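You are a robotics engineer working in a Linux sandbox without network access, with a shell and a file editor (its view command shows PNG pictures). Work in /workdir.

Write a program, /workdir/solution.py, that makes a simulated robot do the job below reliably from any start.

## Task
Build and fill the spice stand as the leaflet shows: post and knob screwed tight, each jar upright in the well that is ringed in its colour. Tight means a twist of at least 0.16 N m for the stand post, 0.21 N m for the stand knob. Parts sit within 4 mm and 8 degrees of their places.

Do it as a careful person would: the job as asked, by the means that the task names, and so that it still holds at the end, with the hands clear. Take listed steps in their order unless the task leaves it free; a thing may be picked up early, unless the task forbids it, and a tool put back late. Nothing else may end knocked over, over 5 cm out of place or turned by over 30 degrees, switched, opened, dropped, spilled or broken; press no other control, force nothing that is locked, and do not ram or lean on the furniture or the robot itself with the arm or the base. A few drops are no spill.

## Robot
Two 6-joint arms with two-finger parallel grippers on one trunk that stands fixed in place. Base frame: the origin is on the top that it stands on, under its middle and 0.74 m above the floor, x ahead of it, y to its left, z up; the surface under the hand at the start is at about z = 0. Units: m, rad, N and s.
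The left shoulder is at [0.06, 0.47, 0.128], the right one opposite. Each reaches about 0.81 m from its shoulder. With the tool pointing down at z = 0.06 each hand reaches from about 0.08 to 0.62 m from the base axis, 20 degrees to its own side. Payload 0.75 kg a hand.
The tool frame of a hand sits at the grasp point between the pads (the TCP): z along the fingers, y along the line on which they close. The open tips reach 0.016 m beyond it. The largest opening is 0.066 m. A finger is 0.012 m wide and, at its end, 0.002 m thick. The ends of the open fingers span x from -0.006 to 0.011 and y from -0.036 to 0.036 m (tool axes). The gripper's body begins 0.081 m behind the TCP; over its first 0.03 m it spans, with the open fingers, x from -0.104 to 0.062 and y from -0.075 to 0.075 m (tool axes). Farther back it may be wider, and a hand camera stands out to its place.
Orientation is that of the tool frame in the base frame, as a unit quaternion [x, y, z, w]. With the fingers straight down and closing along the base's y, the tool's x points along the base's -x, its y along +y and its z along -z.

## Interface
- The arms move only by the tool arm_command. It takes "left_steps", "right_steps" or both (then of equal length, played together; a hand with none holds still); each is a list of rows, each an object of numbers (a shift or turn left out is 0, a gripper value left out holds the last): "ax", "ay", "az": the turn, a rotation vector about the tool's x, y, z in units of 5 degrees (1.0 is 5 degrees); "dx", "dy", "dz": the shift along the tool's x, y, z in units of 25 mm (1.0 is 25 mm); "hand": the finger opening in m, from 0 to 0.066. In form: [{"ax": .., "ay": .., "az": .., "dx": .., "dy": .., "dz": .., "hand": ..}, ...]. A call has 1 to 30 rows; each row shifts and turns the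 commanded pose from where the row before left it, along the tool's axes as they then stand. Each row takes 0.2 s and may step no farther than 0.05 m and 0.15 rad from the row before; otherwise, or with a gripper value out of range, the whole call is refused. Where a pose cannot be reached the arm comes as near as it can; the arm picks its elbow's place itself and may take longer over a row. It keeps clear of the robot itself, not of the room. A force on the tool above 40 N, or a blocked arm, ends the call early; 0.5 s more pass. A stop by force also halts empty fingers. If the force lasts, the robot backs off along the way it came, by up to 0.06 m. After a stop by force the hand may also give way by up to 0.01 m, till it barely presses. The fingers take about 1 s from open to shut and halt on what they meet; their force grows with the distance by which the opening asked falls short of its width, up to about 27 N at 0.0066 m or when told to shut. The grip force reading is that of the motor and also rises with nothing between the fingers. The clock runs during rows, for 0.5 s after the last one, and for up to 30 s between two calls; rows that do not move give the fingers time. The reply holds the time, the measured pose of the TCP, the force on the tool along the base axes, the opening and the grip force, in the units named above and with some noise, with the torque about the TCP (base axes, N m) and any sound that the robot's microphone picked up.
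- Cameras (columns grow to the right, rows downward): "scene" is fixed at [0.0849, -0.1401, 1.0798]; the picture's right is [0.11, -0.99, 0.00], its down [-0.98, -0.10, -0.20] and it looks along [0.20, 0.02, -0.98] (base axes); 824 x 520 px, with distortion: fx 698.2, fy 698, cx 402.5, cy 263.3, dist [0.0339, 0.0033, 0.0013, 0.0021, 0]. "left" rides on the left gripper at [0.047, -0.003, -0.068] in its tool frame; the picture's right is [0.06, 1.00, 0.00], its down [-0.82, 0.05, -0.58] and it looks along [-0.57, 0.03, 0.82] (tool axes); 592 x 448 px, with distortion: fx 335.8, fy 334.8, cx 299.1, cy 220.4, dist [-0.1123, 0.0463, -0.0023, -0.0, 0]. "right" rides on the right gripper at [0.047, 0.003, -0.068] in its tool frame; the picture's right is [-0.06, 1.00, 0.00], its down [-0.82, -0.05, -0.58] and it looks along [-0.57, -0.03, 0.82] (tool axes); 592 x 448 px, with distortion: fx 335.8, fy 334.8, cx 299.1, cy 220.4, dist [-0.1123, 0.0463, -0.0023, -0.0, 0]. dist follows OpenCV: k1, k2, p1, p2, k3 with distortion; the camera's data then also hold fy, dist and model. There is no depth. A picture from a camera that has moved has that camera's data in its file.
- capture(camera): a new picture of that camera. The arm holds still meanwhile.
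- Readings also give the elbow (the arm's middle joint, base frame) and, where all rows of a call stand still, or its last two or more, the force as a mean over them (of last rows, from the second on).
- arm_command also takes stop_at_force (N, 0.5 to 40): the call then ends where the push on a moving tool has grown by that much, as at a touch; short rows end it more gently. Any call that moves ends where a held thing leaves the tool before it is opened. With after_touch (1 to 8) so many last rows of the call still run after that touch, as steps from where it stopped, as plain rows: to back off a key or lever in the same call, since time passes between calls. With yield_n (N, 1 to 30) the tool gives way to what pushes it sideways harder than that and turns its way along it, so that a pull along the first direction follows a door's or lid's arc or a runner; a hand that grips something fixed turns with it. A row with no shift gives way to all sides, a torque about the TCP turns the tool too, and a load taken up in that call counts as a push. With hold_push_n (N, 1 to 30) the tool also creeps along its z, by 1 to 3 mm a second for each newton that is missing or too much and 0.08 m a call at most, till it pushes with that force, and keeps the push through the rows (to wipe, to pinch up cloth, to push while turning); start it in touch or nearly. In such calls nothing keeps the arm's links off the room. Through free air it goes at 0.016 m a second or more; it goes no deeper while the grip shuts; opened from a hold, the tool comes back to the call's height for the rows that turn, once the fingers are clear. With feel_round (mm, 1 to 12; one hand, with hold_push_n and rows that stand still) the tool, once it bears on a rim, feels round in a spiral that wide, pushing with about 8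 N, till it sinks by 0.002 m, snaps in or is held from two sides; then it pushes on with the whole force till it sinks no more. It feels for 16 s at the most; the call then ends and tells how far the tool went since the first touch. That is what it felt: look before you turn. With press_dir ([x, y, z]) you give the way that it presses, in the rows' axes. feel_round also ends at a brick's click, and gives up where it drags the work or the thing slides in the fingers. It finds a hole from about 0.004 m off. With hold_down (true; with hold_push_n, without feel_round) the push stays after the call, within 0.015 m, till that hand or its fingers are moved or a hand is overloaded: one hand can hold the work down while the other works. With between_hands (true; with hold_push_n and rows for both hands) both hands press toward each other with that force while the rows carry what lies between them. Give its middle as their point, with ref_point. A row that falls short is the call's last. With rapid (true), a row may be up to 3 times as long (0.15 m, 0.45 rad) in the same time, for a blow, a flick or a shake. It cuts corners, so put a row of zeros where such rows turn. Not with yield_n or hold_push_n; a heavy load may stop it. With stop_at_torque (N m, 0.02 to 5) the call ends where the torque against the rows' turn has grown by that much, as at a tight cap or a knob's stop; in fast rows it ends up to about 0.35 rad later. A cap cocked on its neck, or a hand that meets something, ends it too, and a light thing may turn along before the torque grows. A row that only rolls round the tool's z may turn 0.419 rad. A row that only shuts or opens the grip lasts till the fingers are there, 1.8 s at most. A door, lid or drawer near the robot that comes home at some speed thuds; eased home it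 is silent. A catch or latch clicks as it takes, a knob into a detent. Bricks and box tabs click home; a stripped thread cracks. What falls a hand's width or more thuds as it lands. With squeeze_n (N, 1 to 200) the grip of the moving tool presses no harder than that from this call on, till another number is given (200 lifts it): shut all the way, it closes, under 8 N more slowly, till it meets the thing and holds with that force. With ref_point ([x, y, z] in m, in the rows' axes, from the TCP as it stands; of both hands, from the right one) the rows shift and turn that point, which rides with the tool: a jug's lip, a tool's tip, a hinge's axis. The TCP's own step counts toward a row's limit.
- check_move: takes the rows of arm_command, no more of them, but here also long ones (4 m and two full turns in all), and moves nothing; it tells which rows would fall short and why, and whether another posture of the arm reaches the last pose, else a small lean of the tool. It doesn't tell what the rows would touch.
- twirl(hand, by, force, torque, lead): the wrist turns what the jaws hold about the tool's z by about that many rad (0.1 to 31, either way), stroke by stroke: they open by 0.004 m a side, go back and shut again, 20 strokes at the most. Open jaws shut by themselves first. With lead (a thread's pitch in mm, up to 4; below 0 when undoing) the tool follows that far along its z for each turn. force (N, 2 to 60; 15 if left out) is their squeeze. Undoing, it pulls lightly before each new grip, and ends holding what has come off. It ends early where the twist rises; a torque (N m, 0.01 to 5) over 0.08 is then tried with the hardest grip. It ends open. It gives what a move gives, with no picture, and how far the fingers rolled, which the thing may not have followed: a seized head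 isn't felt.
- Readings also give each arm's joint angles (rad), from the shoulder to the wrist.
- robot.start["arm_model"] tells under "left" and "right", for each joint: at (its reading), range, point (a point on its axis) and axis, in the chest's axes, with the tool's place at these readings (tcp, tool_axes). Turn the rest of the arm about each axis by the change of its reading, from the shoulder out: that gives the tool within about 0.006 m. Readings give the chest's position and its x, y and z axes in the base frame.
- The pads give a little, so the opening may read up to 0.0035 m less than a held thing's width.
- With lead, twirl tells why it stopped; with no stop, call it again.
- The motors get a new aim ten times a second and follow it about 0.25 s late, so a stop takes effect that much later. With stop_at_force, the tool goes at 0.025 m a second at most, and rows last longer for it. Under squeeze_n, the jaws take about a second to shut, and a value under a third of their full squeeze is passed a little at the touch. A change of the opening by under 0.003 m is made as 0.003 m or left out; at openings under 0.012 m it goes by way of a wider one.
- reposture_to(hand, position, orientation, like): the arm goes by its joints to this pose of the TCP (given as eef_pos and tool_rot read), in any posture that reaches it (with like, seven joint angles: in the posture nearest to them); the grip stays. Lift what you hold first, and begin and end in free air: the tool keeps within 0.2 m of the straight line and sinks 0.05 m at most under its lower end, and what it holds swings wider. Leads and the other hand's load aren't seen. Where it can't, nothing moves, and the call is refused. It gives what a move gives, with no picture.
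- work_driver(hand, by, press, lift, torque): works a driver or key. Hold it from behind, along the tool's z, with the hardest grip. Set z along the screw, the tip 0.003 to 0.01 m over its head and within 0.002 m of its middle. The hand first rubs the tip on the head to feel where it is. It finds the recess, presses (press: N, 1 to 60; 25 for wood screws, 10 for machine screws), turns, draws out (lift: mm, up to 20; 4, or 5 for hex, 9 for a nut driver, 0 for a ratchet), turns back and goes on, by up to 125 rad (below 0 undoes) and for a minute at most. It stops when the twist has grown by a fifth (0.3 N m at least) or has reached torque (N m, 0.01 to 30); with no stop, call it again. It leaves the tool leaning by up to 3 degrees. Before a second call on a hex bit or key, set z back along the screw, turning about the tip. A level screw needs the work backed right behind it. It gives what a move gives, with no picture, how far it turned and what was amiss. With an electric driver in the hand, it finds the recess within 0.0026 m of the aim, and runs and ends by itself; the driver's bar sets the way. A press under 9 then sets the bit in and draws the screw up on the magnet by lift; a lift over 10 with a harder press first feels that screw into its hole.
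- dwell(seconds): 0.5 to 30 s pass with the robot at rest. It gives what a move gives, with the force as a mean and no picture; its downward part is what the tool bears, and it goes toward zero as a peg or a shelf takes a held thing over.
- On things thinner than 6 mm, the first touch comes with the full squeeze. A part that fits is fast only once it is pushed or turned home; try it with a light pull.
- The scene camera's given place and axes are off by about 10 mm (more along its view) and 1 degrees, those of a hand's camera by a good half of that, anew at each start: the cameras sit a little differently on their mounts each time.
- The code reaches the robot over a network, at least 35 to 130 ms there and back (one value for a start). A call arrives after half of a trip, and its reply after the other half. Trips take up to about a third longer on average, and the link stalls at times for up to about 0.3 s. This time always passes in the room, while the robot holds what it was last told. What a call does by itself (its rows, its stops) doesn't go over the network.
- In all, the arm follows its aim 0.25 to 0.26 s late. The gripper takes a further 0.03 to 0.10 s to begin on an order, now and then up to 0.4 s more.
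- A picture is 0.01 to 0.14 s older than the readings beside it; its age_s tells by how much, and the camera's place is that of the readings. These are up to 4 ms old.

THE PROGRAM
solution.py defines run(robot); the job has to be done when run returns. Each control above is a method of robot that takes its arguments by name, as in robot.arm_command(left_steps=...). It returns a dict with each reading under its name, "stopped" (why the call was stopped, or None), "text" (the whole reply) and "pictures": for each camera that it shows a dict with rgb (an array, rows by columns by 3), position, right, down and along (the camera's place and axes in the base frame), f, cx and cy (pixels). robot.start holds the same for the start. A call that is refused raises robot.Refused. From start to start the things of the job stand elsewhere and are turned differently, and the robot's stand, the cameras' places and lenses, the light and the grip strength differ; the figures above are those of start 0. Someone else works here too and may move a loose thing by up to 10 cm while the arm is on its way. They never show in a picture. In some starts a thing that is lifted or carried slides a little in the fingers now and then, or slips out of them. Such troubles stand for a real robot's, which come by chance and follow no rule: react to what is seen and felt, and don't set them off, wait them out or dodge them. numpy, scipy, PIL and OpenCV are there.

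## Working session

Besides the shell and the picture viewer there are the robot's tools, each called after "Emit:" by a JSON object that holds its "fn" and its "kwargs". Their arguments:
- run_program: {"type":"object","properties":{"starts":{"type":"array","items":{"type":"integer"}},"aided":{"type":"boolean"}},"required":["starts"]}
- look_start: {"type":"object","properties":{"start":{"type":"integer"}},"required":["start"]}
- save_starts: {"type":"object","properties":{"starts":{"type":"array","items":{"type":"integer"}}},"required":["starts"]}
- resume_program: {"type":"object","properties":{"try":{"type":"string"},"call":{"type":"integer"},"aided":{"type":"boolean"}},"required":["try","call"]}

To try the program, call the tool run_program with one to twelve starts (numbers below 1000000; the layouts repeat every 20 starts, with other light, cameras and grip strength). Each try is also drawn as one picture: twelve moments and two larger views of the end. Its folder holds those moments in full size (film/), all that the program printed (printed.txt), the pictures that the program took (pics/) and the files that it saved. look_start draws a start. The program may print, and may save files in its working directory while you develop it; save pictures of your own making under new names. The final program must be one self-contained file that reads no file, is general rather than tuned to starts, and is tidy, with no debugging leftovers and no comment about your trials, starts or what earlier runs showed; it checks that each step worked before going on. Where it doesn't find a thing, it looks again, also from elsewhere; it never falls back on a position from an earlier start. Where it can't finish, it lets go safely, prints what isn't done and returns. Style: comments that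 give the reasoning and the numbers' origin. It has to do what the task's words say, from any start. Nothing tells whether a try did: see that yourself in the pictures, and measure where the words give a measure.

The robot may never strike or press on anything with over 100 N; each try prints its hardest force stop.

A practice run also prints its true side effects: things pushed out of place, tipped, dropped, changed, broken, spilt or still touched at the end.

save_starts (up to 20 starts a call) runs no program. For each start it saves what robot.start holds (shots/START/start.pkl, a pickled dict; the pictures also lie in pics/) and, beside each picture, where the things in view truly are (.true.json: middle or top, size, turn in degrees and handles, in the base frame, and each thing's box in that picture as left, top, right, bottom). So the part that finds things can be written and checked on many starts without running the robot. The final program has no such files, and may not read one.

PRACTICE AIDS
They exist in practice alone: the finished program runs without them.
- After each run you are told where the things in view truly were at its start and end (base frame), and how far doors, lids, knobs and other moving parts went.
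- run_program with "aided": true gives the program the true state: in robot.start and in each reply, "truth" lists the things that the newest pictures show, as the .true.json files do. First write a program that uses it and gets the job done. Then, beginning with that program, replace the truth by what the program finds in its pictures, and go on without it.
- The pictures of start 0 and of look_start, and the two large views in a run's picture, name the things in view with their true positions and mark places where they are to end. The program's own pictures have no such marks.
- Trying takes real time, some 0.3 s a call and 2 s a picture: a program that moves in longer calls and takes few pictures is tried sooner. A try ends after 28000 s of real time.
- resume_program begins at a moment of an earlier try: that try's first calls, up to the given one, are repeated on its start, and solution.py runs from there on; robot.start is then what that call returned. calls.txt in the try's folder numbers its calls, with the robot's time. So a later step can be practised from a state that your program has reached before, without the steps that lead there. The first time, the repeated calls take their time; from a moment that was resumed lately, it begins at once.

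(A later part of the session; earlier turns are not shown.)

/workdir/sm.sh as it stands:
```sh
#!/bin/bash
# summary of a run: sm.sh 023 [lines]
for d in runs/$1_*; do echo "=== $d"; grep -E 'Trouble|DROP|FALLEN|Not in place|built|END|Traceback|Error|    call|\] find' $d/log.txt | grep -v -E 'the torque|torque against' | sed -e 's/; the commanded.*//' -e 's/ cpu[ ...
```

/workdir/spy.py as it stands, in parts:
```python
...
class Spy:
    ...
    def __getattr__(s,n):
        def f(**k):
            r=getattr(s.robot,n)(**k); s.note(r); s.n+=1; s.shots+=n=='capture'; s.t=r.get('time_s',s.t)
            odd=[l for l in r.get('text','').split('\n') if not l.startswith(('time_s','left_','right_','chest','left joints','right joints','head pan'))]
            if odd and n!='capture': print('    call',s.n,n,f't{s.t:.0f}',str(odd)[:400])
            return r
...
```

Emit:
{"fn": "run_program", "kwargs": {"starts": [128,129,130,133], "aided": true}}

```text
start 128: the program ran to its end; ended at 5033 s after 1715 calls; force stops 2, the hardest at 44 N; side effects: none; picture: runs/027_start128/film.png
truly, at the start (base frame, m): spice stand foot middle [0.332, -0.112, 0.022], turned -86.0 degrees; spice tier middle [0.339, -0.444, 0.014], turned -64.0 degrees; green oregano jar middle [0.315, 0.163, 0.042], turned -1.0 degrees; white sea salt jar middle [0.234, 0.228, 0.042], turned 6.0 degrees; red paprika jar middle [0.396, 0.098, 0.042], turned 13.0 degrees; blue thyme jar middle [0.302, 0.307, 0.042], turned 20.0 degrees; yellow mustard jar middle [0.383, 0.242, 0.042], turned -1.0 degrees; brown cumin jar middle [0.247, 0.085, 0.042], turned 6.0 degrees; orange cayenne jar middle [0.227, 0.3, 0.042], turned 13.0 degrees; purple sage jar middle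 [0.321, 0.092, 0.042], turned 20.0 degrees; black allspice jar middle [0.24, 0.157, 0.042], turned -1.0 degrees; teal parsley jar middle [0.377, 0.313, 0.042], turned 6.0 degrees; pink ginger jar middle [0.309, 0.235, 0.042], turned 13.0 degrees; stand post middle [0.393, -0.303, 0.074], turned -89.0 degrees; stand knob middle [0.283, -0.304, 0.023], turned -89.0 degrees; spice leaflet middle [0.602, -0.1, 0.133], turned -86.0 degrees
truly, at the end (base frame, m): spice stand foot middle [0.332, -0.112, 0.022], turned -87.0 degrees; spice tier middle [0.333, -0.111, 0.143], turned -85.0 degrees; green oregano jar middle [0.315, 0.163, 0.042], turned -1.0 degrees; white sea salt jar middle [0.234, 0.228, 0.042], turned 6.0 degrees; red paprika jar middle [0.396, 0.098, 0.042], turned 13.0 degrees; blue thyme jar middle [0.302, 0.307, 0.042], turned 20.0 degrees; yellow mustard jar middle [0.383, 0.242, 0.042], turned -1.0 degrees; brown cumin jar middle [0.247, 0.085, 0.042], turned 6.0 degrees; orange cayenne jar middle [0.227, 0.3, 0.042], turned 13.0 degrees; purple sage jar middle [0.321, 0.092, 0.042], turned 20.0 degrees; black allspice jar middle [0.24, 0.157, 0.042], turned -1.0 degrees; teal parsley jar middle [0.377, 0.313, 0.042], turned 6.0 degrees; pink ginger jar middle [0.309, 0.235, 0.042], turned 13.0 degrees; stand post middle [0.332, -0.112, 0.098], turned -102.0 degrees; stand knob middle [0.32, -0.229, 0.016], turned -9.0 degrees; cream parts tray middle [0.339, -0.404, 0.01], turned -89.0 degrees

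start 129: the program ran to its end; ended at 751 s after 475 calls; force stops 0; side effects: none; picture: runs/027_start129/film.png
truly, at the start (base frame, m): spice stand foot middle [0.332, -0.112, 0.022], turned -86.0 degrees; spice tier middle [0.339, -0.449, 0.014], turned -64.0 degrees; green oregano jar middle [0.332, 0.162, 0.042], turned 1.0 degrees; white sea salt jar middle [0.249, 0.225, 0.042], turned 8.0 degrees; red paprika jar middle [0.415, 0.099, 0.042], turned 15.0 degrees; blue thyme jar middle [0.315, 0.305, 0.042], turned 22.0 degrees; yellow mustard jar middle [0.398, 0.242, 0.042], turned 1.0 degrees; brown cumin jar middle [0.266, 0.082, 0.042], turned 8.0 degrees; orange cayenne jar middle [0.241, 0.296, 0.042], turned 15.0 degrees; purple sage jar middle [0.34, 0.09, 0.042], turned 22.0 degrees; black allspice jar middle [0.257, 0.153, 0.042], turned 1.0 degrees; teal parsley jar middle [0.39, 0.313, 0.042], turned 8.0 degrees; pink ginger jar middle [0.323, 0.233, 0.042], turned 15.0 degrees; stand post middle [0.392, -0.308, 0.074], turned -89.0 degrees; stand knob middle [0.282, -0.31, 0.023], turned -89.0 degrees; spice leaflet middle [0.596, -0.086, 0.133], turned -87.0 degrees
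truly, at the end (base frame, m): spice stand foot middle [0.329, -0.113, 0.022], turned -85.0 degrees; spice tier middle [0.329, -0.113, 0.143], turned -84.0 degrees; green oregano jar middle [0.332, 0.162, 0.042], turned 1.0 degrees; white sea salt jar middle [0.249, 0.225, 0.042], turned 8.0 degrees; red paprika jar middle [0.415, 0.099, 0.042], turned 15.0 degrees; blue thyme jar middle [0.315, 0.305, 0.042], turned 22.0 degrees; yellow mustard jar middle [0.398, 0.242, 0.042], turned 1.0 degrees; brown cumin jar middle [0.266, 0.082, 0.042], turned 8.0 degrees; orange cayenne jar middle [0.241, 0.296, 0.042], turned 15.0 degrees; purple sage jar middle [0.34, 0.09, 0.042], turned 22.0 degrees; black allspice jar middle [0.257, 0.153, 0.042], turned 1.0 degrees; teal parsley jar middle [0.39, 0.313, 0.042], turned 8.0 degrees; pink ginger jar middle [0.323, 0.233, 0.042], turned 15.0 degrees; stand post middle [0.329, -0.113, 0.098], turned -80.0 degrees; stand knob middle [0.329, -0.113, 0.172], turned -135.0 degrees; cream parts tray middle [0.339, -0.409, 0.01], turned -89.0 degrees

start 130: the program ran to its end; ended at 930 s after 484 calls; force stops 0; side effects: none; picture: runs/027_start130/film.png
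truly, at the start (base frame, m): spice stand foot middle [0.332, -0.112, 0.022], turned -86.0 degrees; spice tier middle [0.349, -0.449, 0.014], turned -65.0 degrees; green oregano jar middle [0.305, 0.168, 0.042], turned 3.0 degrees; white sea salt jar middle [0.22, 0.228, 0.042], turned 10.0 degrees; red paprika jar middle [0.39, 0.109, 0.042], turned 17.0 degrees; blue thyme jar middle [0.283, 0.311, 0.042], turned 24.0 degrees; yellow mustard jar middle [0.368, 0.251, 0.042], turned 3.0 degrees; brown cumin jar middle [0.242, 0.086, 0.042], turned 10.0 degrees; orange cayenne jar middle [0.209, 0.299, 0.042], turned 17.0 degrees; purple sage jar middle [0.316, 0.097, 0.042], turned 24.0 degrees; black allspice jar middle [0.231, 0.157, 0.042], turned 3.0 degrees; teal parsley jar middle [0.357, 0.322, 0.042], turned 10.0 degrees; pink ginger jar middle [0.294, 0.239, 0.042], turned 17.0 degrees; stand post middle [0.404, -0.309, 0.074], turned -90.0 degrees; stand knob middle [0.294, -0.309, 0.023], turned -90.0 degrees; pale blue jar tray middle [0.299, 0.204, 0.006], turned -81.0 degrees
truly, at the end (base frame, m): spice stand foot middle [0.332, -0.112, 0.022], turned -86.0 degrees; spice tier middle [0.332, -0.111, 0.143], turned -84.0 degrees; green oregano jar middle [0.305, 0.168, 0.042], turned 3.0 degrees; white sea salt jar middle [0.22, 0.228, 0.042], turned 10.0 degrees; red paprika jar middle [0.39, 0.109, 0.042], turned 17.0 degrees; blue thyme jar middle [0.283, 0.311, 0.042], turned 24.0 degrees; yellow mustard jar middle [0.368, 0.251, 0.042], turned 3.0 degrees; brown cumin jar middle [0.242, 0.086, 0.042], turned 10.0 degrees; orange cayenne jar middle [0.209, 0.299, 0.042], turned 17.0 degrees; purple sage jar middle [0.316, 0.097, 0.042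], turned 24.0 degrees; black allspice jar middle [0.231, 0.157, 0.042], turned 3.0 degrees; teal parsley jar middle [0.357, 0.322, 0.042], turned 10.0 degrees; pink ginger jar middle [0.294, 0.239, 0.042], turned 17.0 degrees; stand post middle [0.332, -0.112, 0.098], turned 85.0 degrees; stand knob middle [0.213, -0.088, 0.019], turned -174.0 degrees; cream parts tray middle [0.349, -0.409, 0.01], turned -90.0 degrees

start 133: the program ran to its end; ended at 639 s after 433 calls; force stops 0; side effects: none; picture: runs/027_start133/film.png
truly, at the start (base frame, m): spice stand foot middle [0.346, -0.062, 0.022], turned -88.0 degrees; spice tier middle [0.346, -0.396, 0.014], turned -64.0 degrees; green oregano jar middle [0.32, 0.218, 0.042], turned -8.0 degrees; white sea salt jar middle [0.247, 0.293, 0.042], turned -1.0 degrees; red paprika jar middle [0.393, 0.144, 0.042], turned 6.0 degrees; blue thyme jar middle [0.325, 0.362, 0.042], turned 13.0 degrees; yellow mustard jar middle [0.397, 0.288, 0.042], turned -8.0 degrees; brown cumin jar middle [0.243, 0.149, 0.042], turned -1.0 degrees; orange cayenne jar middle [0.25, 0.365, 0.042], turned 6.0 degrees; purple sage jar middle [0.318, 0.146, 0.042], turned 13.0 degrees; black allspice jar middle [0.245, 0.221, 0.042], turned -8.0 degrees; teal parsley jar middle [0.4, 0.36, 0.042], turned -1.0 degrees; pink ginger jar middle [0.322, 0.29, 0.042], turned 6.0 degrees; stand post middle [0.399, -0.255, 0.074], turned -89.0 degrees; stand knob middle [0.289, -0.256, 0.023], turned -89.0 degrees; pale blue jar tray middle [0.321, 0.254, 0.006], turned -92.0 degrees
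truly, at the end (base frame, m): spice stand foot middle [0.346, -0.068, 0.022], turned -90.0 degrees; spice tier middle [0.346, -0.068, 0.143], turned -96.0 degrees; green oregano jar middle [0.32, 0.218, 0.042], turned -8.0 degrees; white sea salt jar middle [0.247, 0.293, 0.042], turned -1.0 degrees; red paprika jar middle [0.393, 0.144, 0.042], turned 6.0 degrees; blue thyme jar middle [0.325, 0.362, 0.042], turned 13.0 degrees; yellow mustard jar middle [0.397, 0.288, 0.042], turned -8.0 degrees; brown cumin jar middle [0.243, 0.149, 0.042], turned -1.0 degrees; orange cayenne jar middle [0.25, 0.365, 0.042], turned 6.0 degrees; purple sage jar middle [0.318, 0.146, 0.042], turned 13.0 degrees; black allspice jar middle [0.245, 0.221, 0.042], turned -8.0 degrees; teal parsley jar middle [0.4, 0.36, 0.042], turned -1.0 degrees; pink ginger jar middle [0.322, 0.29, 0.042], turned 6.0 degrees; stand post middle [0.346, -0.068, 0.098], turned -68.0 degrees; stand knob middle [0.346, -0.068, 0.172], turned -131.0 degrees; cream parts tray middle [0.346, -0.356, 0.01], turned -89.0 degrees
```

```bash
cd /workdir; ./sm.sh 027 30 | cut -c1-120
```

```text
=== runs/027_start128
 1 DROP post [ 0.389 -0.211 0.066]
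 1 Trouble: dropped on purpose
 1 [88 t177] find post
 1 FALLEN [('stand', [0.334, -0.213, 0.041], 90)]
 1 Trouble: the right hand has no room for the post
 2 Trouble: the post doesn't lie between the fingers as expected
 1 call 305 arm_command t536 ['heard: thud']
 1 DROP knob [ 0.32 -0.261 0.125]
 1 Trouble: dropped on purpose
 1 [311 t544] find knob
 1 Trouble: the knob is not to be found
 1 [607 t1478] find knob
 1 call 824 arm_command t2280 ['stops so far: 1, the hardest at 44 N', 'stopped in row 12 (left hand): the force on the 
 1 Trouble: the left arm was stopped on its way: stopped in row 12 (left hand): the force on the tool passed its limit a
 1 call 825 dwell t2282 ['stops so far: 1, the hardest at 44 N']
 1 call 826 dwell t2283 ['stops so far: 1, the hardest at 44 N']
 1 [826 t2283] find knob
 1 call 827 arm_command t2288 ['stops so far: 1, the hardest at 44 N']
 1 call 828 reposture_to t2289 ['stops so far: 1, the hardest at 44 N']
 1 call 829 arm_command t2292 ['stops so far: 1, the hardest at 44 N']
 1 call 831 arm_command t2296 ['stops so far: 1, the hardest at 44 N']
 1 call 833 arm_command t2298 ['stops so far: 1, the hardest at 44 N']
 1 call 835 arm_command t2302 ['stops so far: 1, the hardest at 44 N']
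 1 call 836 arm_command t2319 ['stops so far: 1, the hardest at 44 N']
 1 call 838 arm_command t2322 ['stops so far: 1, the hardest at 44 N']
 1 call 840 arm_command t2328 ['stops so far: 1, the hardest at 44 N']
 1 call 841 arm_command t2333 ['stops so far: 1, the hardest at 44 N']
 1 call 843 arm_command t2336 ['stops so far: 1, the hardest at 44 N']
 1 call 845 arm_command t2339 ['stops so far: 1, the hardest at 44 N']
 1 call 847 arm_command t2353 ['stops so far: 1, the hardest at 44 N']
=== runs/027_start129
 1 DROP post [ 0.383 -0.201 0.066]
 1 Trouble: dropped on purpose
 1 [91 t174] find post
 1 FALLEN [('stand', [0.437, -0.25, 0.024], 80)]
 1 DROP knob [ 0.322 -0.288 0.104]
 1 Trouble: dropped on purpose
 1 [295 t497] find knob
 1 FALLEN [('stand', [0.225, -0.331, 0.021], 94)]
 1 Not in place: black jar, blue jar, brown jar, green jar, orange jar, pink jar, purple jar, red jar, teal jar, white j
 1 END 475 750.8 116 75.605463152
=== runs/027_start130
 1 DROP post [ 0.385 -0.194 0.068]
 1 Trouble: dropped on purpose
 1 [93 t192] find post
 1 FALLEN [('stand', [0.433, -0.266, 0.025], 90)]
 1 Trouble: the right hand has no room for the post
 1 DROP knob [ 0.3 -0.311 0.104]
 1 Trouble: dropped on purpose
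 1 [300 t500] find knob
 1 FALLEN [('stand', [0.119, -0.269, 0.019], 180)]
 1 call 344 arm_command t610 ['stopped in row 9 (right hand): the held thing left the tool
 1 Trouble: the right arm was stopped on its way: stopped in row 9 (right hand): the held thing left the tool
 1 [351 t621] find knob
 1 FALLEN [('stand', [0.213, -0.088, 0.019], 180)]
 13 Trouble: there is no way to bring the knob to its place
 1 Not in place: black jar, blue jar, brown jar, green jar, knob, orange jar, pink jar, purple jar, red jar, teal jar, w
 1 END 484 930.0 135 86.222677875
=== runs/027_start133
 1 DROP post [ 0.402 -0.159 0.065]
 1 Trouble: dropped on purpose
 1 [93 t178] find post
 1 FALLEN []
 1 call 265 arm_command t408 ['heard: thud']
 1 DROP knob [ 0.292 -0.274 0.176]
 1 Trouble: dropped on purpose
 1 [271 t417] find knob
 1 FALLEN [('stand', [0.392, -0.409, 0.019], 77)]
 1 Not in place: black jar, blue jar, brown jar, green jar, orange jar, pink jar, purple jar, red jar, teal jar, white j
 1 END 433 638.5 109 46.562586679
```

```bash
cd /workdir; sed -i "s/not l.startswith(('time_s',/not l.startswith(('stops so far','time_s',/" spy.py; grep -v 'stops so far: ., the hardest at 44 N.\]' runs/027_start128/log.txt > tmp/l.txt; grep -n -B7 -A2 'force on the tool passed' tmp/l.txt | grep -v jar | cut -c1-260 | head -40; sed -n '/DROP knob/,$p' tmp/l.txt | grep -E 'anywhere knob' | grep -v NONE | cut -c1-100 | head -24; sed -n '/install tier/,/SEATED knob/p' runs/027_start133/log.txt | grep -E 'held.*yaw|near tier' | sed -e 's/.*yaw //' | tr '\n' ' '; sed -n '/SEATED tier/,/SEATED knob/p' runs/027_start133/log.txt | tail -22 | cut -c1-100
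```

```text
761-      809 near knob shown 1.00 NONE
762-      812 anywhere knob NONE
763-      814 anywhere knob NONE
764-      817 anywhere knob NONE
765-      819 anywhere knob 72 0.88 err [-117  750    8] tilt 73.0/90
766-[819 t2259 cpu719] inspect knob 
767-      822 near knob shown 1.00 NONE
768:    call 824 arm_command t2280 ['stops so far: 1, the hardest at 44 N', 'stopped in row 12 (left hand): the force on the tool passed its limit at 44 N (the readings are from after the stop); the commanded pose is now the measured one']
769:Trouble: the left arm was stopped on its way: stopped in row 12 (left hand): the force on the tool passed its limit at 44 N (the readings are from after the stop); the commanded pose is now the measured one
770-[824 t2280 cpu719] recover
771-[826 t2283 cpu719] install knob
--
1401-      1407 anywhere knob NONE
1402-      1409 anywhere knob 52 0.68 err [109 767  -3] tilt 98.0/90
1403-[1409 t4073 cpu1303] inspect knob 
1404-      1411 near knob shown 1.00 NONE
1405:    call 1412 arm_command t4084 ['stops so far: 2, the hardest at 44 N', 'stopped in row 7 (left hand): the force on the tool passed its limit at 40 N (the readings are from after the stop); the commanded pose is now the measured one']
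1406:Trouble: the left arm was stopped on its way: stopped in row 7 (left hand): the force on the tool passed its limit at 40 N (the readings are from after the stop); the commanded pose is now the measured one
1407-[1412 t4084 cpu1304] recover
1408-[1414 t4086 cpu1304] install knob
      313 anywhere knob 123 0.75 err [5 4 0] tilt 87.7/90
      320 anywhere knob 71 0.86 err [-60   9   5] tilt 84.9/90
      329 anywhere knob 61 0.82 err [-82  70   1] tilt 90.3/90
      348 anywhere knob 72 0.97 err [110 -24   8] tilt 80.5/90
      353 anywhere knob 102 0.73 err [27  7 13] tilt 83.8/90
      367 anywhere knob 49 0.64 err [ 28 757   6] tilt 179.8/90
      375 anywhere knob 73 0.99 err [-222  166    6] tilt 86.6/90
      384 anywhere knob 71 0.91 err [-240  340    4] tilt 86.2/90
      396 anywhere knob 57 0.78 err [-174 -185    5] tilt 83.5/90
      401 anywhere knob 65 0.82 err [135 123   7] tilt 80.9/90
      415 anywhere knob 67 0.88 err [ 97 -17 102] tilt 103.6/90
      424 anywhere knob 49 0.64 err [152 262  -2] tilt 103.3/90
      436 anywhere knob 72 0.69 err [-58 266  17] tilt 79.6/90
      445 anywhere knob 58 0.65 err [  54 -115    6] tilt 0.2/90
      454 anywhere knob 118 0.63 err [192 349  -2] tilt 93.7/90
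      465 anywhere knob 72 0.95 err [-50 224   0] tilt 103.0/90
      475 anywhere knob 51 0.81 err [-104 -237    2] tilt 87.3/90
      483 anywhere knob 50 0.68 err [-162 -259    5] tilt 85.9/90
      489 anywhere knob 55 0.74 err [-161 -215    6] tilt 82.4/90
      496 anywhere knob 93 0.68 err [-132 -268   19] tilt 70.6/90
      502 anywhere knob 58 0.68 err [-132 -251   14] tilt 99.5/90
      510 anywhere knob 48 0.65 err [ 123 -145  105] tilt 60.3/90
      520 anywhere knob 53 0.91 err [-93  49  48] tilt 32.2/90
      530 anywhere knob 57 0.85 err [-88   1  18] tilt 32.2/90
-62.4/-64.0 -62.5/-64.0 -83.1/-85.0 -83.3/-85.0 -83.5/-85.0 -83.5/-85.0 -83.6/-85.0 -83.7/-85.0 -84.1/-86.0 -83.7/-85.0 -83.8/-85.0 -83.9/-85.0 -83.8/-85.0 -83.8/-85.0 -83.8/-85.0 -83.8/-85.0 -83.6/-86.0 -86.4/-88.0 -86.7/-89.0 -87.7/-90.0 -86.6/-89.0 -85.4/-88.0 -86.0/-88.0 -94.1/-96.0       407 roll 0.04 -> -2.65 0.03 -0.4 0.0289 
      408 roll 5.44 -> 2.79 0.05 -1.0 0.0289 
      410 roll -5.60 -> -2.78 0.01 -1.8 0.0518 
      411 near tier shown 0.59 140 0.99 err [8 4 0] tilt 0.5/0 yaw -86.0/-88.0
      412 near knob shown 1.00 126 0.88 err [8 4 0] tilt 0.9/0
      415 roll 0.04 -> -2.77 0.05 7.8 0.0289 
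      416 roll 0.04 -> -2.73 0.06 4.8 0.0289 
      417 roll 0.04 -> -2.69 0.06 3.1 0.0289 
      418 roll 0.04 -> -2.65 0.09 3.2 0.0289 
    call 419 arm_command t622 ['stopped in row 10 (right hand): the torque grew by the amount asked;
      419 roll 5.44 -> -1.13 -0.18 4.1 0.0289 stopped in row 10 (right hand): the torque grew by the
      420 roll 0.04 -> -1.13 0.22 1.8 0.0289 
      421 roll 0.04 -> -1.09 0.24 6.6 0.0289 
      422 roll 0.04 -> -1.06 0.26 7.2 0.0289 
      423 roll 0.04 -> -1.02 0.33 4.3 0.0289 
      424 roll 0.04 -> -0.98 0.34 8.5 0.0289 
      425 roll 0.04 -> -0.94 0.35 0.8 0.0289 
      426 roll 0.04 -> -0.90 0.34 2.6 0.0289 
      427 roll 0.04 -> -0.86 0.38 3.7 0.0289 
      430 near tier shown 0.65 160 0.99 err [9 4 1] tilt 0.3/0 yaw -94.1/-96.0
      430 near knob shown 0.59 73 0.87 err [8 4 0] tilt 0.6/0
    SEATED knob ([0.346, -0.068, 0.172], 0) ([0.346, -0.068, 0.143], -96.0)
```

```bash
cd /workdir && cat build.sh && wc -l src/*.py && cat src/a_base.py src/b_parts.py
```

```text
#!/bin/bash
cd /workdir; cat src/*.py > lib.py; cat lib.py "$@" > solution.py; python3 -m py_compile solution.py
   123 src/a_base.py
   216 src/b_parts.py
   302 src/c_vision.py
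    86 src/d_linkage.py
    86 src/e_room.py
   254 src/f_arm.py
   347 src/g_lookout.py
   158 src/h_plan.py
   499 src/i_job.py
  2071 total
"""Build and fill the spice stand.

The leaflet's order: post onto the foot, six jars into the foot, tier onto the post, knob onto
the post, five jars into the tier.

The arms' readings are millimetres and degrees off, so the program first calibrates each hand:
its camera against its fingers, and its joints against the coloured rings of the foot. Every part
is then found by fitting its outline to a hand camera's picture: before it is gripped, while it
is held, and after it is let go.

Lengths are in m and angles in rad. A pose is a 4 x 4 matrix. The parts' sizes and colours were
measured in the hand cameras' pictures, the gripper's in the robot's description and in pictures.
"""
import collections
import contextlib
import copy
import functools
import itertools

import cv2
import numpy as np
from scipy.optimize import least_squares
from scipy.spatial.transform import Rotation

UP = np.array([0.0, 0.0, 1.0])
DEG = np.pi / 180


class Trouble(Exception):
    """A step did not work; the message says what was seen or felt."""


# ---------------------------------------------------------------------------------------------
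# Poses

def pose(rot=None, at=(0, 0, 0)):
    T = np.eye(4)
    T[:3, 3] = at
    if rot is not None:
        T[:3, :3] = rot
    return T


def shift(x=0.0, y=0.0, z=0.0):
    return pose(at=(x, y, z))


def rot_y(a):
    return np.array([[np.cos(a), 0, np.sin(a)], [0, 1, 0], [-np.sin(a), 0, np.cos(a)]])


def rot_z(a):
    return np.array([[np.cos(a), -np.sin(a), 0], [np.sin(a), np.cos(a), 0], [0, 0, 1]])


def inverse(T):
    return pose(T[:3, :3].T, -T[:3, :3].T @ T[:3, 3])


def apply(T, points):
    return np.asarray(points) @ T[:3, :3].T + T[:3, 3]


def from_vector(x):
    """The pose of a shift x[:3] and a rotation vector x[3:]."""
    return pose(cv2.Rodrigues(np.array(x[3:], float))[0], x[:3])


def to_vector(T):
    return np.r_[T[:3, 3], Rotation.from_matrix(T[:3, :3]).as_rotvec()]


def blend(A, B, share):
    """The pose that lies this share of the way from A to B."""
    turn = to_vector(inverse(A) @ B)[3:] * share
    return pose(A[:3, :3] @ cv2.Rodrigues(turn)[0], A[:3, 3] + share * (B[:3, 3] - A[:3, 3]))


def unit(v):
    return v / (np.linalg.norm(v, axis=-1, keepdims=True) + 1e-12)


def wrap(a):
    return (a + np.pi) % (2 * np.pi) - np.pi


def bearing(v):
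    return np.arctan2(v[1], v[0])


def lean(T):
    """The angle between a pose's z axis and the vertical."""
    return np.arccos(np.clip(T[2, 2], -1, 1))


def apart(A, B):
    """The distance between two poses, seen from above."""
    return np.linalg.norm(A[:2, 3] - B[:2, 3])


def turn_onto(a, b):
    """The smallest rotation that takes the direction a to the direction b."""
    axis = np.cross(a, b) + (1e-9, 0, 0)  # Gives half a turn an axis, too.
    return cv2.Rodrigues(unit(axis) * np.arctan2(np.linalg.norm(axis), a @ b))[0]


def circle(n):
    a = np.linspace(0, 2 * np.pi, n, endpoint=False)
    return np.c_[np.cos(a), np.sin(a), np.zeros(n)]


def sphere(n):
    """Directions spread evenly all round, on a spiral of golden angles."""
    z, a = np.linspace(-1, 1, n), 137.5 * DEG * np.arange(n)
    return np.c_[np.sqrt(1 - z * z) * np.cos(a), np.sqrt(1 - z * z) * np.sin(a), z]


def facing(heading, tilt=0.0):
    """Tool axes with the fingers down and the camera looking toward `heading`; a positive
    `tilt` swings the fingertips that way too. The pads stay upright."""
    return rot_z(heading) @ rot_y(-tilt) @ np.diag([-1.0, 1.0, -1.0])


# ---------------------------------------------------------------------------------------------
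# What the parts look like

# Mean RGB of each surface in the hand cameras' pictures, scaled so that the foot's white ring
# has the value of "ring".
PAINTS = {
    "green": (53, 93, 50), "white": (165, 160, 150), "red": (142, 43, 37),
    "blue": (45, 67, 116), "yellow": (165, 138, 38), "brown": (90, 65, 46),
    "pink": (155, 95, 108), "orange": (168, 86, 37), "purple": (78, 52, 101),
    "black": (46, 45, 43), "teal": (37, 105, 103), "wood": (134, 102, 62),
    "ring": (188, 181, 169), "steel": (112, 111, 108), "finger": (32, 30, 27),
    "gloss": (57, 48, 39),  # The knob: black, and up to twice as brown where it mirrors wood.
}


def tint(rgb):
    """Colour without brightness. The 6 grey levels added keep dark, grainy pixels neutral."""
    rgb = np.asarray(rgb, np.float32) + 6
    return rgb / rgb.sum(-1, keepdims=True)


def likeness(rgb, paint):
    """0 to 1: how well pixels match a paint. Colour casts move the tint by about 0.03; a sheen
    takes up to half of its strength but leaves the hue; sides are half as bright as tops."""
    paint = np.asarray(paint, np.float32)
    hue, off = tint(paint) - 1 / 3, tint(rgb) - tint(paint)
    strength = np.linalg.norm(hue, axis=-1)
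    stronger = (off * unit(hue)).sum(-1)
    aside = (off * off).sum(-1) - stronger ** 2
    mirrors = (paint == PAINTS["gloss"]).all(axis=-1)
    stronger = stronger - mirrors * np.clip(stronger, -strength, strength)
    allowed = 0.035 + strength * np.where(stronger > 0, 0.1, 0.25)
    light = np.log((rgb.sum(-1) + 30) / (paint.sum(-1) + 30))
    light = light - np.clip(light, -0.6, 0.25)
    return np.nan_to_num(np.exp(-0.5 * (aside / 0.035 ** 2 + (stronger / allowed) ** 2
                                        + (light / 0.35) ** 2)))


def skin_of(solids):
    """Points about 10 mm apart on the rims and sides of cylinders (radius, bottom, top)."""
    return np.vstack([r * circle(max(int(r / 0.0016), 4)) + z * UP for r, low, high in solids
                      for z in np.linspace(low, high, 2 + int((high - low) / 0.015))])


# Each model below tells, for an eye at a given place in its frame, the edges that show: points
# on them, their directions, the direction into the painted side, and that side's paint. A part's
# `solids` are the cylinders that enclose it.

class Plate:
    """A round plate with ringed wells. Its frame is in the middle of its top face, turned as in
    the leaflet's view from above."""
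    RING_IN, RING_OUT = 0.0232, 0.0284
    behind = PAINTS["wood"]

    def __init__(self, name, colours, first, pitch, radius, height, depth, stud=0.0):
        self.name, self.colours = name, colours
        self.radius, self.height, self.depth, self.stud = radius, height, depth, stud
        self.solids = [(radius, -height, 0.0), (0.004, 0.0, stud)]
        self.middle = np.zeros(3)
        self.skin = skin_of(self.solids)
        self.wells = dict(zip(colours, pitch * circle(len(colours)) @ rot_z(first).T))

    def edges(self, eye):
        out = np.tile(circle(48), (len(self.colours), 1))
        middles = np.repeat(list(self.wells.values()), 48, axis=0)
        paints = np.repeat([PAINTS[c] for c in self.colours], 48, axis=0)
        return middles + self.RING_OUT * out, np.cross(UP, out), -out, paints


class Turned:
    """A part that is round about its z axis, with its frame in the middle of its underside.
    `outline` runs from the bottom up as (radius, height, paint of the face that follows), in mm;
    glass and faces of no fixed look have no paint."""
    behind = None

    def __init__(self, name, outline):
        self.name = name
        self.corners = np.array([(r, z) for r, z, _ in outline]) / 1000
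        self.paints = [paint for _, _, paint in outline]
        self.radius, self.height = self.corners.max(axis=0)
        self.middle = 0.6 * self.height * UP  # Of what is painted, and so of what a fit rests on.
        # Turned end for end about this point, the part looks most like itself.
        self.pivot = max(z for _, z, paint in outline if paint) / 2000 * UP
        self.solids = []
        for (r0, z0), (r1, z1) in zip(self.corners, self.corners[1:]):
            if z1 > z0 and self.solids and abs(self.solids[-1][0] - max(r0, r1)) < 0.001:
                self.solids[-1][2] = z1
            elif z1 > z0:
                self.solids.append([max(r0, r1), z0, z1])
        self.skin = skin_of(self.solids)

    def radius_at(self, z):
        r, h = self.corners.T
        return np.interp(z, h + 1e-7 * np.arange(len(h)), r, left=0, right=0)

    def hides(self, points, eye):
        """Whether the part stands between these points and the eye."""
        steps = np.arange(0.001, 0.12, 0.002)[:, None]
        way = points[:, None] + steps * unit(eye - points)[:, None]
        inside = np.hypot(way[..., 0], way[..., 1]) < self.radius_at(way[..., 2]) - 0.0003
        return inside.any(axis=1)

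    def faces(self, eye, n):
        """For each face: points round its two ends, and which of them look toward the eye."""
        out = circle(n) @ rot_z(bearing(eye)).T
        for (r0, z0), (r1, z1), paint in zip(self.corners, self.corners[1:], self.paints):
            low, high = r0 * out + z0 * UP, r1 * out + z1 * UP
            front = (((z1 - z0) * out + (r0 - r1) * UP) * (eye - low)).sum(axis=1) > 0
            yield low, high, front, paint

    def edges(self, eye, n=48):
        found = []
        faces = list(self.faces(eye, n))
        for face, next_face in zip(faces, faces[1:]):
            rim = face[1]
            for (low, high, front, paint), other, sign in ((face, next_face, -1),
                                                           (next_face, face, 1)):
                # A rim shows where the next face is turned away or has another paint, and all
                # round a level or glossy face, which takes the light differently.
                shows = front & (~other[2] | (other[3] != paint or low[0, 2] == high[0, 2]
                                              or paint == "gloss" and sign > 0))
                if paint and shows.any():
                    found.append((rim[shows], unit(np.cross(UP, rim))[shows],
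                                  sign * unit(high - low)[shows], paint))
        far = np.hypot(eye[0], eye[1])
        for (r0, z0), (r1, z1), paint in zip(self.corners, self.corners[1:], self.paints):
            if paint and r0 == r1 and far > 1.05 * r0:
                z = np.arange(z0 + 0.0015, z1 - 0.001, 0.12 / n)[:, None]
                for sign in (1, -1):
                    out = rot_z(bearing(eye) + sign * np.arccos(r0 / far))[:, 0]
                    found.append((r0 * out + z * UP, 0 * z + UP, 0 * z - out, paint))
        points, along, inward = (np.vstack([f[i] for f in found]) for i in range(3))
        paints = np.vstack([np.tile(PAINTS[f[3]], (len(f[0]), 1)) for f in found])
        seen = ~self.hides(points, eye)
        return points[seen], along[seen], inward[seen], paints[seen]

    def patches(self, eye):
        """Points in the middle of the painted faces that show, and their paints."""
        found = [(low[front] + share * (high - low)[front], paint)
                 for low, high, front, paint in self.faces(eye, 10) for share in (0.25, 0.75)
                 if paint and np.linalg.norm(high[0] - low[0]) > 0.009]
        points = np.vstack([f[0] for f in found])
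        paints = np.vstack([np.tile(PAINTS[f[1]], (len(f[0]), 1)) for f in found])
        seen = ~self.hides(points, eye)
        return points[seen], paints[seen]


class Fingers:
    """The two fingers at a given opening, in the tool frame. Each is a wedge that widens and
    thickens from its tip back; its inner face slopes away from the middle."""
    TIP = 0.0146
    middle, behind = np.zeros(3), None

    def __init__(self, gap):
        self.gap = gap

    def section(self, back, side):
        """One finger's corners this far back from its tip: inner far, inner near, outer near,
        outer far (near is the camera's side)."""
        far, near = -0.0011 - 0.361 * back, 0.0088 + 0.202 * back
        inner = self.gap / 2 - 0.0001 + 0.102 * back
        outer = self.gap / 2 + min(0.0018 + 0.441 * back, 0.030)
        return np.array([(x, side * y, self.TIP - back) for x, y in
                         ((far, inner), (near, inner), (near, outer), (far, outer))])

    def wedge(self, side):
        return np.vstack([self.section(back, side) for back in np.arange(0, 0.07, 0.006)])

    def edges(self, eye):
        found = []
        for side in (1, -1):
            tip, back = self.section(0, side), self.section(0.045, side)
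            for a, b, inward, n in ((tip[0], back[0], (0, side, 0), 20),
                                    (tip[0], tip[1], (0, side, 0), 10),
                                    (tip[2], back[2], (-1, 0, 0), 20)):
                share = np.linspace(0.1, 0.9, n)[:, None]
                found.append((a + share * (b - a), 0 * share + unit(b - a), 0 * share + inward))
        points, along, inward = (np.vstack([f[i] for f in found]) for i in range(3))
        return points, along, inward, np.tile(PAINTS["finger"], (len(points), 1))


FOOT = Plate("foot", ("green", "white", "red", "blue", "yellow", "brown"), first=0.0,
             pitch=0.066, radius=0.098, height=0.028, depth=0.018, stud=0.016)
TIER = Plate("tier", ("pink", "orange", "purple", "black", "teal"), first=18 * DEG,
             pitch=0.057, radius=0.088, height=0.020, depth=0.014)
POST = Turned("post", [(0, 0, None), (12.5, 0, "wood"), (12.5, 101, None), (21, 101, "steel"),
                       (21, 105, "steel"), (4, 105, None), (4, 139, None), (0, 139, None)])
KNOB = Turned("knob", [(0, 0, "gloss"), (11, 0, "gloss"), (11, 17, "gloss"), (16, 21, "gloss"),
                       (16, 34, "gloss"), (13, 37, "gloss"), (0, 37, None)])


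def spice_jar(colour):
    # From the bottom up: glass, label, glass, lid. The salt looks the same as its label.
    glass = colour if colour == "white" else None
    return Turned(colour + " jar", [
        (0, 0, None), (17.5, 0, glass), (20, 2.5, glass), (20, 19.6, colour), (20, 53.2, glass),
        (19.8, 60.3, colour), (19.8, 75.5, colour), (18.8, 76.5, colour), (0, 76.5, None)])


JARS = {colour: spice_jar(colour) for colour in FOOT.colours + TIER.colours}

# For each part: the plate that it goes on, its place in that plate's frame, and how far above
# that place it first meets the stud or the well's rim. The tier is set on 2 degrees early, as
# the knob's last twist drags it clockwise by 0 to 4.
SEATS = {POST: (FOOT, np.eye(4), FOOT.stud),
         TIER: (FOOT, pose(rot_z(2 * DEG), (0.105 + TIER.height) * UP), 0.034),
         KNOB: (TIER, np.eye(4), 0.014)}
SEATS.update({JARS[colour]: (plate, shift(*(well - plate.depth * UP)), plate.depth)
              for plate in (FOOT, TIER) for colour, well in plate.wells.items()})
STEPS = [[POST], [JARS[c] for c in FOOT.colours], [TIER], [KNOB], [JARS[c] for c in TIER.colours]]


def names(parts):
    return ", ".join(sorted(part.name for part in parts))
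```

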